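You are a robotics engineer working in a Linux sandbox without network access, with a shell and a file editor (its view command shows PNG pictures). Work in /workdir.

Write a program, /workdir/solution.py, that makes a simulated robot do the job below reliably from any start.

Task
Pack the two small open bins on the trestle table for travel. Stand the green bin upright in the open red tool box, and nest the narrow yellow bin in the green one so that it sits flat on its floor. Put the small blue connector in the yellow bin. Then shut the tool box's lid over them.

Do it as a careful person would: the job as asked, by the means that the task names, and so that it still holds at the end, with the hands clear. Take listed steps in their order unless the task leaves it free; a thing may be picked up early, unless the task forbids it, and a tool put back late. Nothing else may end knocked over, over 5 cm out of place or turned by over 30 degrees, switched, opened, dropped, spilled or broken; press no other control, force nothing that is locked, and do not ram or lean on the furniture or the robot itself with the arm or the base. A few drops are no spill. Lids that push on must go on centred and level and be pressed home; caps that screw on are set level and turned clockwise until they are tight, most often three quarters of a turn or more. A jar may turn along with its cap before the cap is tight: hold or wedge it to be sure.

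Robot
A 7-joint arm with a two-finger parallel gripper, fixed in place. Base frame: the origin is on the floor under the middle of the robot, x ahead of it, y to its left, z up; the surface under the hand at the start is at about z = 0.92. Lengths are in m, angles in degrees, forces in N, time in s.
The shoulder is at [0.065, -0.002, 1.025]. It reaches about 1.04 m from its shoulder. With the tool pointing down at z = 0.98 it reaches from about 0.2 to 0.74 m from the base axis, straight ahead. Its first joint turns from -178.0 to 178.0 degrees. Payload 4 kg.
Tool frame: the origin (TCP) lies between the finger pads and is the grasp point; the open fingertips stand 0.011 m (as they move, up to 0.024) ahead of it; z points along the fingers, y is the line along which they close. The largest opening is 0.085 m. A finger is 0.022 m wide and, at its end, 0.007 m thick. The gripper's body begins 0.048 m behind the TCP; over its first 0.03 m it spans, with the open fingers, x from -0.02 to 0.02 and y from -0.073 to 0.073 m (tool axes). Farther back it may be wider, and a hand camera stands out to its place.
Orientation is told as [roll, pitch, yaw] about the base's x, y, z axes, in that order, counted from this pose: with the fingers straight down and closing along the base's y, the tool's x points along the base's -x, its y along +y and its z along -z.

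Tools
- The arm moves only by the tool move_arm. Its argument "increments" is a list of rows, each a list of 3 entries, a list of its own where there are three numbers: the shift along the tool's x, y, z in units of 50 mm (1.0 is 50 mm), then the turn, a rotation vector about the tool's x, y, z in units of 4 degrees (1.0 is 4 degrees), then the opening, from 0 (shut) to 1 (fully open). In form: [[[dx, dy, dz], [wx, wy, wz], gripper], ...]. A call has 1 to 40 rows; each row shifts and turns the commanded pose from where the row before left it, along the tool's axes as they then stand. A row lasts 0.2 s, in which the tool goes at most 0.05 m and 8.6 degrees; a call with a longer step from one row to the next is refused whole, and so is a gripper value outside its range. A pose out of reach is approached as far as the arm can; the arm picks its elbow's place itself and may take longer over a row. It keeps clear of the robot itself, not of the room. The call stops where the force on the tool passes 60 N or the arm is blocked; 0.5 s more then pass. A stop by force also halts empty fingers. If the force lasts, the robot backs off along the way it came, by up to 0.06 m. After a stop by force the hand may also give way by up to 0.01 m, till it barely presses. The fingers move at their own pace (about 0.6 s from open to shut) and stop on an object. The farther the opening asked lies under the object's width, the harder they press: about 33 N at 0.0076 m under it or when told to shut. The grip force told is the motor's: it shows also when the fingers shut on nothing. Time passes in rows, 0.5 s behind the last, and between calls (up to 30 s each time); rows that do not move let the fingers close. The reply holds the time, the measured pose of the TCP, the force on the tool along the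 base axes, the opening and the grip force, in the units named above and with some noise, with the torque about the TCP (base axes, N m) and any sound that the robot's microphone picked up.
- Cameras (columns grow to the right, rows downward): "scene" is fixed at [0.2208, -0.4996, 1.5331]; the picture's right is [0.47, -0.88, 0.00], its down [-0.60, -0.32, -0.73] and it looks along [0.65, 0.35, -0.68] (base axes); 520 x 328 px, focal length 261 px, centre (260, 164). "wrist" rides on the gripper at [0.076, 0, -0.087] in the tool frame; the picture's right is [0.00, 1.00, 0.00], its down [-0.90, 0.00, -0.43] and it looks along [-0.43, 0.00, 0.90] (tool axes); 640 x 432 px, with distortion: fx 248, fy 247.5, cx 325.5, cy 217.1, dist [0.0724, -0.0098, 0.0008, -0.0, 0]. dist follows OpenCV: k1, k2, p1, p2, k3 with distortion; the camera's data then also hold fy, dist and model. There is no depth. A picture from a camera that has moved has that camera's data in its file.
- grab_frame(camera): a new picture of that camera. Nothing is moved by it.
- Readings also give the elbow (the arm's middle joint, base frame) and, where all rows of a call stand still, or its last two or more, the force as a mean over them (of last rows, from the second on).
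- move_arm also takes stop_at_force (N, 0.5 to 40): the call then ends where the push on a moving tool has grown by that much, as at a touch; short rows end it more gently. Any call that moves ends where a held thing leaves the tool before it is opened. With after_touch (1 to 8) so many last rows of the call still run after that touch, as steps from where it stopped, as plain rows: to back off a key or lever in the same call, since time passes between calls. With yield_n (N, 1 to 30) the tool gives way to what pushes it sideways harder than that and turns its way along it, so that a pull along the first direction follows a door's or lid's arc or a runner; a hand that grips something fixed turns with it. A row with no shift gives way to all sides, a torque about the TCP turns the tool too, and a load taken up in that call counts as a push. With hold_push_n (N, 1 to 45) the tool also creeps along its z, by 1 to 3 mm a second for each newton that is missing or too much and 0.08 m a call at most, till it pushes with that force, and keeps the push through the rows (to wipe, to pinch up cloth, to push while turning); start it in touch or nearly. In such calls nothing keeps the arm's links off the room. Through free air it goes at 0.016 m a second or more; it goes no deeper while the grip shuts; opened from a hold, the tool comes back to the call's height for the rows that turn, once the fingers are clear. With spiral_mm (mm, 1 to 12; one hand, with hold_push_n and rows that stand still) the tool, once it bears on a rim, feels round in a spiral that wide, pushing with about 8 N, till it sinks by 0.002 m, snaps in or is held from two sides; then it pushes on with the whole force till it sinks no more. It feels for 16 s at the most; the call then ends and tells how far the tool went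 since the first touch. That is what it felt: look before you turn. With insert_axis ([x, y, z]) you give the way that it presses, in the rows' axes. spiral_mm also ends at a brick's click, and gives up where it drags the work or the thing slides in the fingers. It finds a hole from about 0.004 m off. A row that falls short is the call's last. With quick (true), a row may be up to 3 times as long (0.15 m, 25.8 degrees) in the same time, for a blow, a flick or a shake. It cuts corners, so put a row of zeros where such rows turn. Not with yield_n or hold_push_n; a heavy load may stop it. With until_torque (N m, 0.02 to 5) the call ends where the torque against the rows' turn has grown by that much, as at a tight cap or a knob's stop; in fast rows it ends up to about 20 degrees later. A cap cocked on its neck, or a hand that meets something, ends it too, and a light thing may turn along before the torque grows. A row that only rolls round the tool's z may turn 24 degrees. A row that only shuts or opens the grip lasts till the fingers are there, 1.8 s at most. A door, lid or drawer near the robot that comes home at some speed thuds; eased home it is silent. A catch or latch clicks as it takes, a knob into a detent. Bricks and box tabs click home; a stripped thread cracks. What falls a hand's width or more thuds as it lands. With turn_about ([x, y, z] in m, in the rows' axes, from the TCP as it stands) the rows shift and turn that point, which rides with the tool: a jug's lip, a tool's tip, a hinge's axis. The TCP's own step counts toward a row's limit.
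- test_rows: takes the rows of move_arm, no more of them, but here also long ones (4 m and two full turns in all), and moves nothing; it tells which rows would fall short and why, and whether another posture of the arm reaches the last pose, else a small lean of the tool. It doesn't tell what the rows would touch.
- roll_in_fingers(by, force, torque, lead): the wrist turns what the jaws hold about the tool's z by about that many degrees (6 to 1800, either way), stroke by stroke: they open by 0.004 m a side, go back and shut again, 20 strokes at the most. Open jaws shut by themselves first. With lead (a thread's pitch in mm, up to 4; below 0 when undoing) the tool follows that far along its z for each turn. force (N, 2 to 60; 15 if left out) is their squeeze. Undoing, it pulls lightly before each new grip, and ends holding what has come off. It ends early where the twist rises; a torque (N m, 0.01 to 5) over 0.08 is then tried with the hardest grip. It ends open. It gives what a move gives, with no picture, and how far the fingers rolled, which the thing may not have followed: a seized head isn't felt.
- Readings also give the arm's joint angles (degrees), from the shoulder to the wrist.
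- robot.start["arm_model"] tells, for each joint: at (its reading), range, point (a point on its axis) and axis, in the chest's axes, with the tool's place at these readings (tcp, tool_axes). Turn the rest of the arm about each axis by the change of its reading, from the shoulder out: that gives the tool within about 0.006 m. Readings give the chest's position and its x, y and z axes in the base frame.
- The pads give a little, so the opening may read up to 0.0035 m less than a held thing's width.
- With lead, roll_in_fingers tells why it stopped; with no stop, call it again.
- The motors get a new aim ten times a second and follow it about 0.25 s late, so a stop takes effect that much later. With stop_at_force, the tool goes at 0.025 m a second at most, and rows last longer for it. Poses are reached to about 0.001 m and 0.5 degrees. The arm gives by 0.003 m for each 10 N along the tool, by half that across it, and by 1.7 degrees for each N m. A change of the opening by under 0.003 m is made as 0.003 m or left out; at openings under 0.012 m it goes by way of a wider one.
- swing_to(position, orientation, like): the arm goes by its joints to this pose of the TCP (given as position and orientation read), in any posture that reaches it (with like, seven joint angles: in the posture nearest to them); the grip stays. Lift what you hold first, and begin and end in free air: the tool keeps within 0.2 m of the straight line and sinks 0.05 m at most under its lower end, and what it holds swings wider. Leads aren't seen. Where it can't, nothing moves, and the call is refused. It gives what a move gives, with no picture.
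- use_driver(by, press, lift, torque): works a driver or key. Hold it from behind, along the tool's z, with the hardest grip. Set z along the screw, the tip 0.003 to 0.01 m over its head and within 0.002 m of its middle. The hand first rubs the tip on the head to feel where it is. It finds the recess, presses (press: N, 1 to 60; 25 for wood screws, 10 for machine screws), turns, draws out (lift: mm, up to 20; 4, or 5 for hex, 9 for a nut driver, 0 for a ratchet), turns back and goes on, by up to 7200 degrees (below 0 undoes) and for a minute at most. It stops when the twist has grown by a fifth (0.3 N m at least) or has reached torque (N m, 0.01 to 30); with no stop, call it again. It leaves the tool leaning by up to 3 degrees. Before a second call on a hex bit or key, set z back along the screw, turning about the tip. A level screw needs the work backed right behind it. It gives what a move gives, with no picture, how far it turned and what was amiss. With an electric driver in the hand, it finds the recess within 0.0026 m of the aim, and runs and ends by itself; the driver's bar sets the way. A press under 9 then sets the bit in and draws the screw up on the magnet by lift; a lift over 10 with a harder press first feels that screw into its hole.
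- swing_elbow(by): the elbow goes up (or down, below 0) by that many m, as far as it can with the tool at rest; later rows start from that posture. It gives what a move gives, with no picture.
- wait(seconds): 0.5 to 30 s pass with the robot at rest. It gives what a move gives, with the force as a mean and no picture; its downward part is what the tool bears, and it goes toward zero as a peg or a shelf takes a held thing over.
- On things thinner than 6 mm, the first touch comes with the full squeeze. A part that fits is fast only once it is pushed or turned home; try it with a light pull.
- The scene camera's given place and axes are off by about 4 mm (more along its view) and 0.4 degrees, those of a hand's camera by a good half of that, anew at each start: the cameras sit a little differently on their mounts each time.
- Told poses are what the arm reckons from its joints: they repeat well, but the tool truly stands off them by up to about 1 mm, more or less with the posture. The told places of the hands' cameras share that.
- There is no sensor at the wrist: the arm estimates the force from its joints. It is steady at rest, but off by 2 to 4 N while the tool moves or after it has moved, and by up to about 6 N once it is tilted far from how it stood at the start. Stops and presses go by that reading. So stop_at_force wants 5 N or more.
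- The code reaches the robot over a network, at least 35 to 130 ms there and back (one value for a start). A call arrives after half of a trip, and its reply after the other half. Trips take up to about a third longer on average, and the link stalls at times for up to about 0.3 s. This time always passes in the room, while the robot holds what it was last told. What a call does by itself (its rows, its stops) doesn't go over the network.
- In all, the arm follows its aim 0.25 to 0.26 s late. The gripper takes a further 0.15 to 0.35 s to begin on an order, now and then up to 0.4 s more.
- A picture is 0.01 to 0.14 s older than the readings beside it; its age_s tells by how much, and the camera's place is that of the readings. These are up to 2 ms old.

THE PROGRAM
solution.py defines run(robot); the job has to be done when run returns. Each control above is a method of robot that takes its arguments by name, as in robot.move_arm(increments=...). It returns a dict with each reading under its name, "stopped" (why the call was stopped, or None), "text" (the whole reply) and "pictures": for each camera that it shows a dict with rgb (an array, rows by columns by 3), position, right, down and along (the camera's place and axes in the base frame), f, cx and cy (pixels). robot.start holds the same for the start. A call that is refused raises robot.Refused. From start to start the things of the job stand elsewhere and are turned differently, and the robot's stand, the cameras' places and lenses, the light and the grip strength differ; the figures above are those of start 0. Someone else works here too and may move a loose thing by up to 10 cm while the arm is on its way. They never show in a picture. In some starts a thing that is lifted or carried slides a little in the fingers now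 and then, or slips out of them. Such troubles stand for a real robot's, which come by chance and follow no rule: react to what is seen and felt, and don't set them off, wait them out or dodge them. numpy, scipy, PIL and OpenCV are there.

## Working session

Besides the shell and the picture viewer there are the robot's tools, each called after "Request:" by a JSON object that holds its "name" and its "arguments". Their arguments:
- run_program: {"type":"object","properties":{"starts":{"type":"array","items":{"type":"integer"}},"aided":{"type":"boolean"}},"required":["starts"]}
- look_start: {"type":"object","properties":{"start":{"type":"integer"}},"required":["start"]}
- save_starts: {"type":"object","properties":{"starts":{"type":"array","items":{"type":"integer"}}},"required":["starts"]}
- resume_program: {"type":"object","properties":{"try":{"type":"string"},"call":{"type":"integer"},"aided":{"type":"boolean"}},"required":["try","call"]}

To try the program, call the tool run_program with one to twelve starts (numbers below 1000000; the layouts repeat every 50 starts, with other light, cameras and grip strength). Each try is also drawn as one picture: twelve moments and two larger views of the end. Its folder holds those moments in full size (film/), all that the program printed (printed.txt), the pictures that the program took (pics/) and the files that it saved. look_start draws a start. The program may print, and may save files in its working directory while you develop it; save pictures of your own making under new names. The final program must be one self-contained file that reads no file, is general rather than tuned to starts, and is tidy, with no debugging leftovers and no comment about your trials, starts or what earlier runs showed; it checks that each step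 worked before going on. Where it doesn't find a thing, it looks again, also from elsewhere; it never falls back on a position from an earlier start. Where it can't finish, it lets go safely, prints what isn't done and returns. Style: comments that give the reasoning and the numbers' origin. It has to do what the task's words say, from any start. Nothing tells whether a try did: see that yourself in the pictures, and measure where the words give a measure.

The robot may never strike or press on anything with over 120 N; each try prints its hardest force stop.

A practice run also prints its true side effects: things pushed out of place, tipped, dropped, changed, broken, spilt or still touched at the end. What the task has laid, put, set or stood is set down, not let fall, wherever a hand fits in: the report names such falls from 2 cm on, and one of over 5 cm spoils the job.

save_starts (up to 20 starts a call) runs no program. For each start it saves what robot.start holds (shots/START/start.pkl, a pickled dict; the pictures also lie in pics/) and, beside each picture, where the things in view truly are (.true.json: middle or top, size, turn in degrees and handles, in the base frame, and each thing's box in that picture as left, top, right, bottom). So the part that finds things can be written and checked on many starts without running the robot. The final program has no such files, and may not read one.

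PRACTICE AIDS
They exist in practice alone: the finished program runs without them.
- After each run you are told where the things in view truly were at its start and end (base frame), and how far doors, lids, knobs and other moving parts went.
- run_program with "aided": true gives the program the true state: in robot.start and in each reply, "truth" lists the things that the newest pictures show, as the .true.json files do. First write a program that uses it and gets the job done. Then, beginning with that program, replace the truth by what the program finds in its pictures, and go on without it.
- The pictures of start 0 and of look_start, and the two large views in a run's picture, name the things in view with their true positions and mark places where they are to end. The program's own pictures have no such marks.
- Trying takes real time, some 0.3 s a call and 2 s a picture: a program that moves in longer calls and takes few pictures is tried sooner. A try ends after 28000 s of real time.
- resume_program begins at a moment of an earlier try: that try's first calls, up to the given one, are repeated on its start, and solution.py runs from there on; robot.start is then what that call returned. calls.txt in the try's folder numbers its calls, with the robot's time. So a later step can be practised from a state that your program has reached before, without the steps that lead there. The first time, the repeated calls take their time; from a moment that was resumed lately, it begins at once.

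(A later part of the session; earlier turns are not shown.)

View /workdir/dev/v.png

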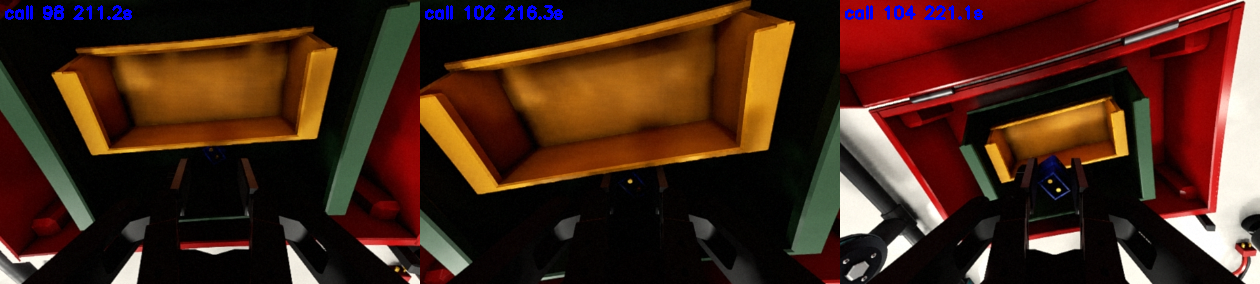

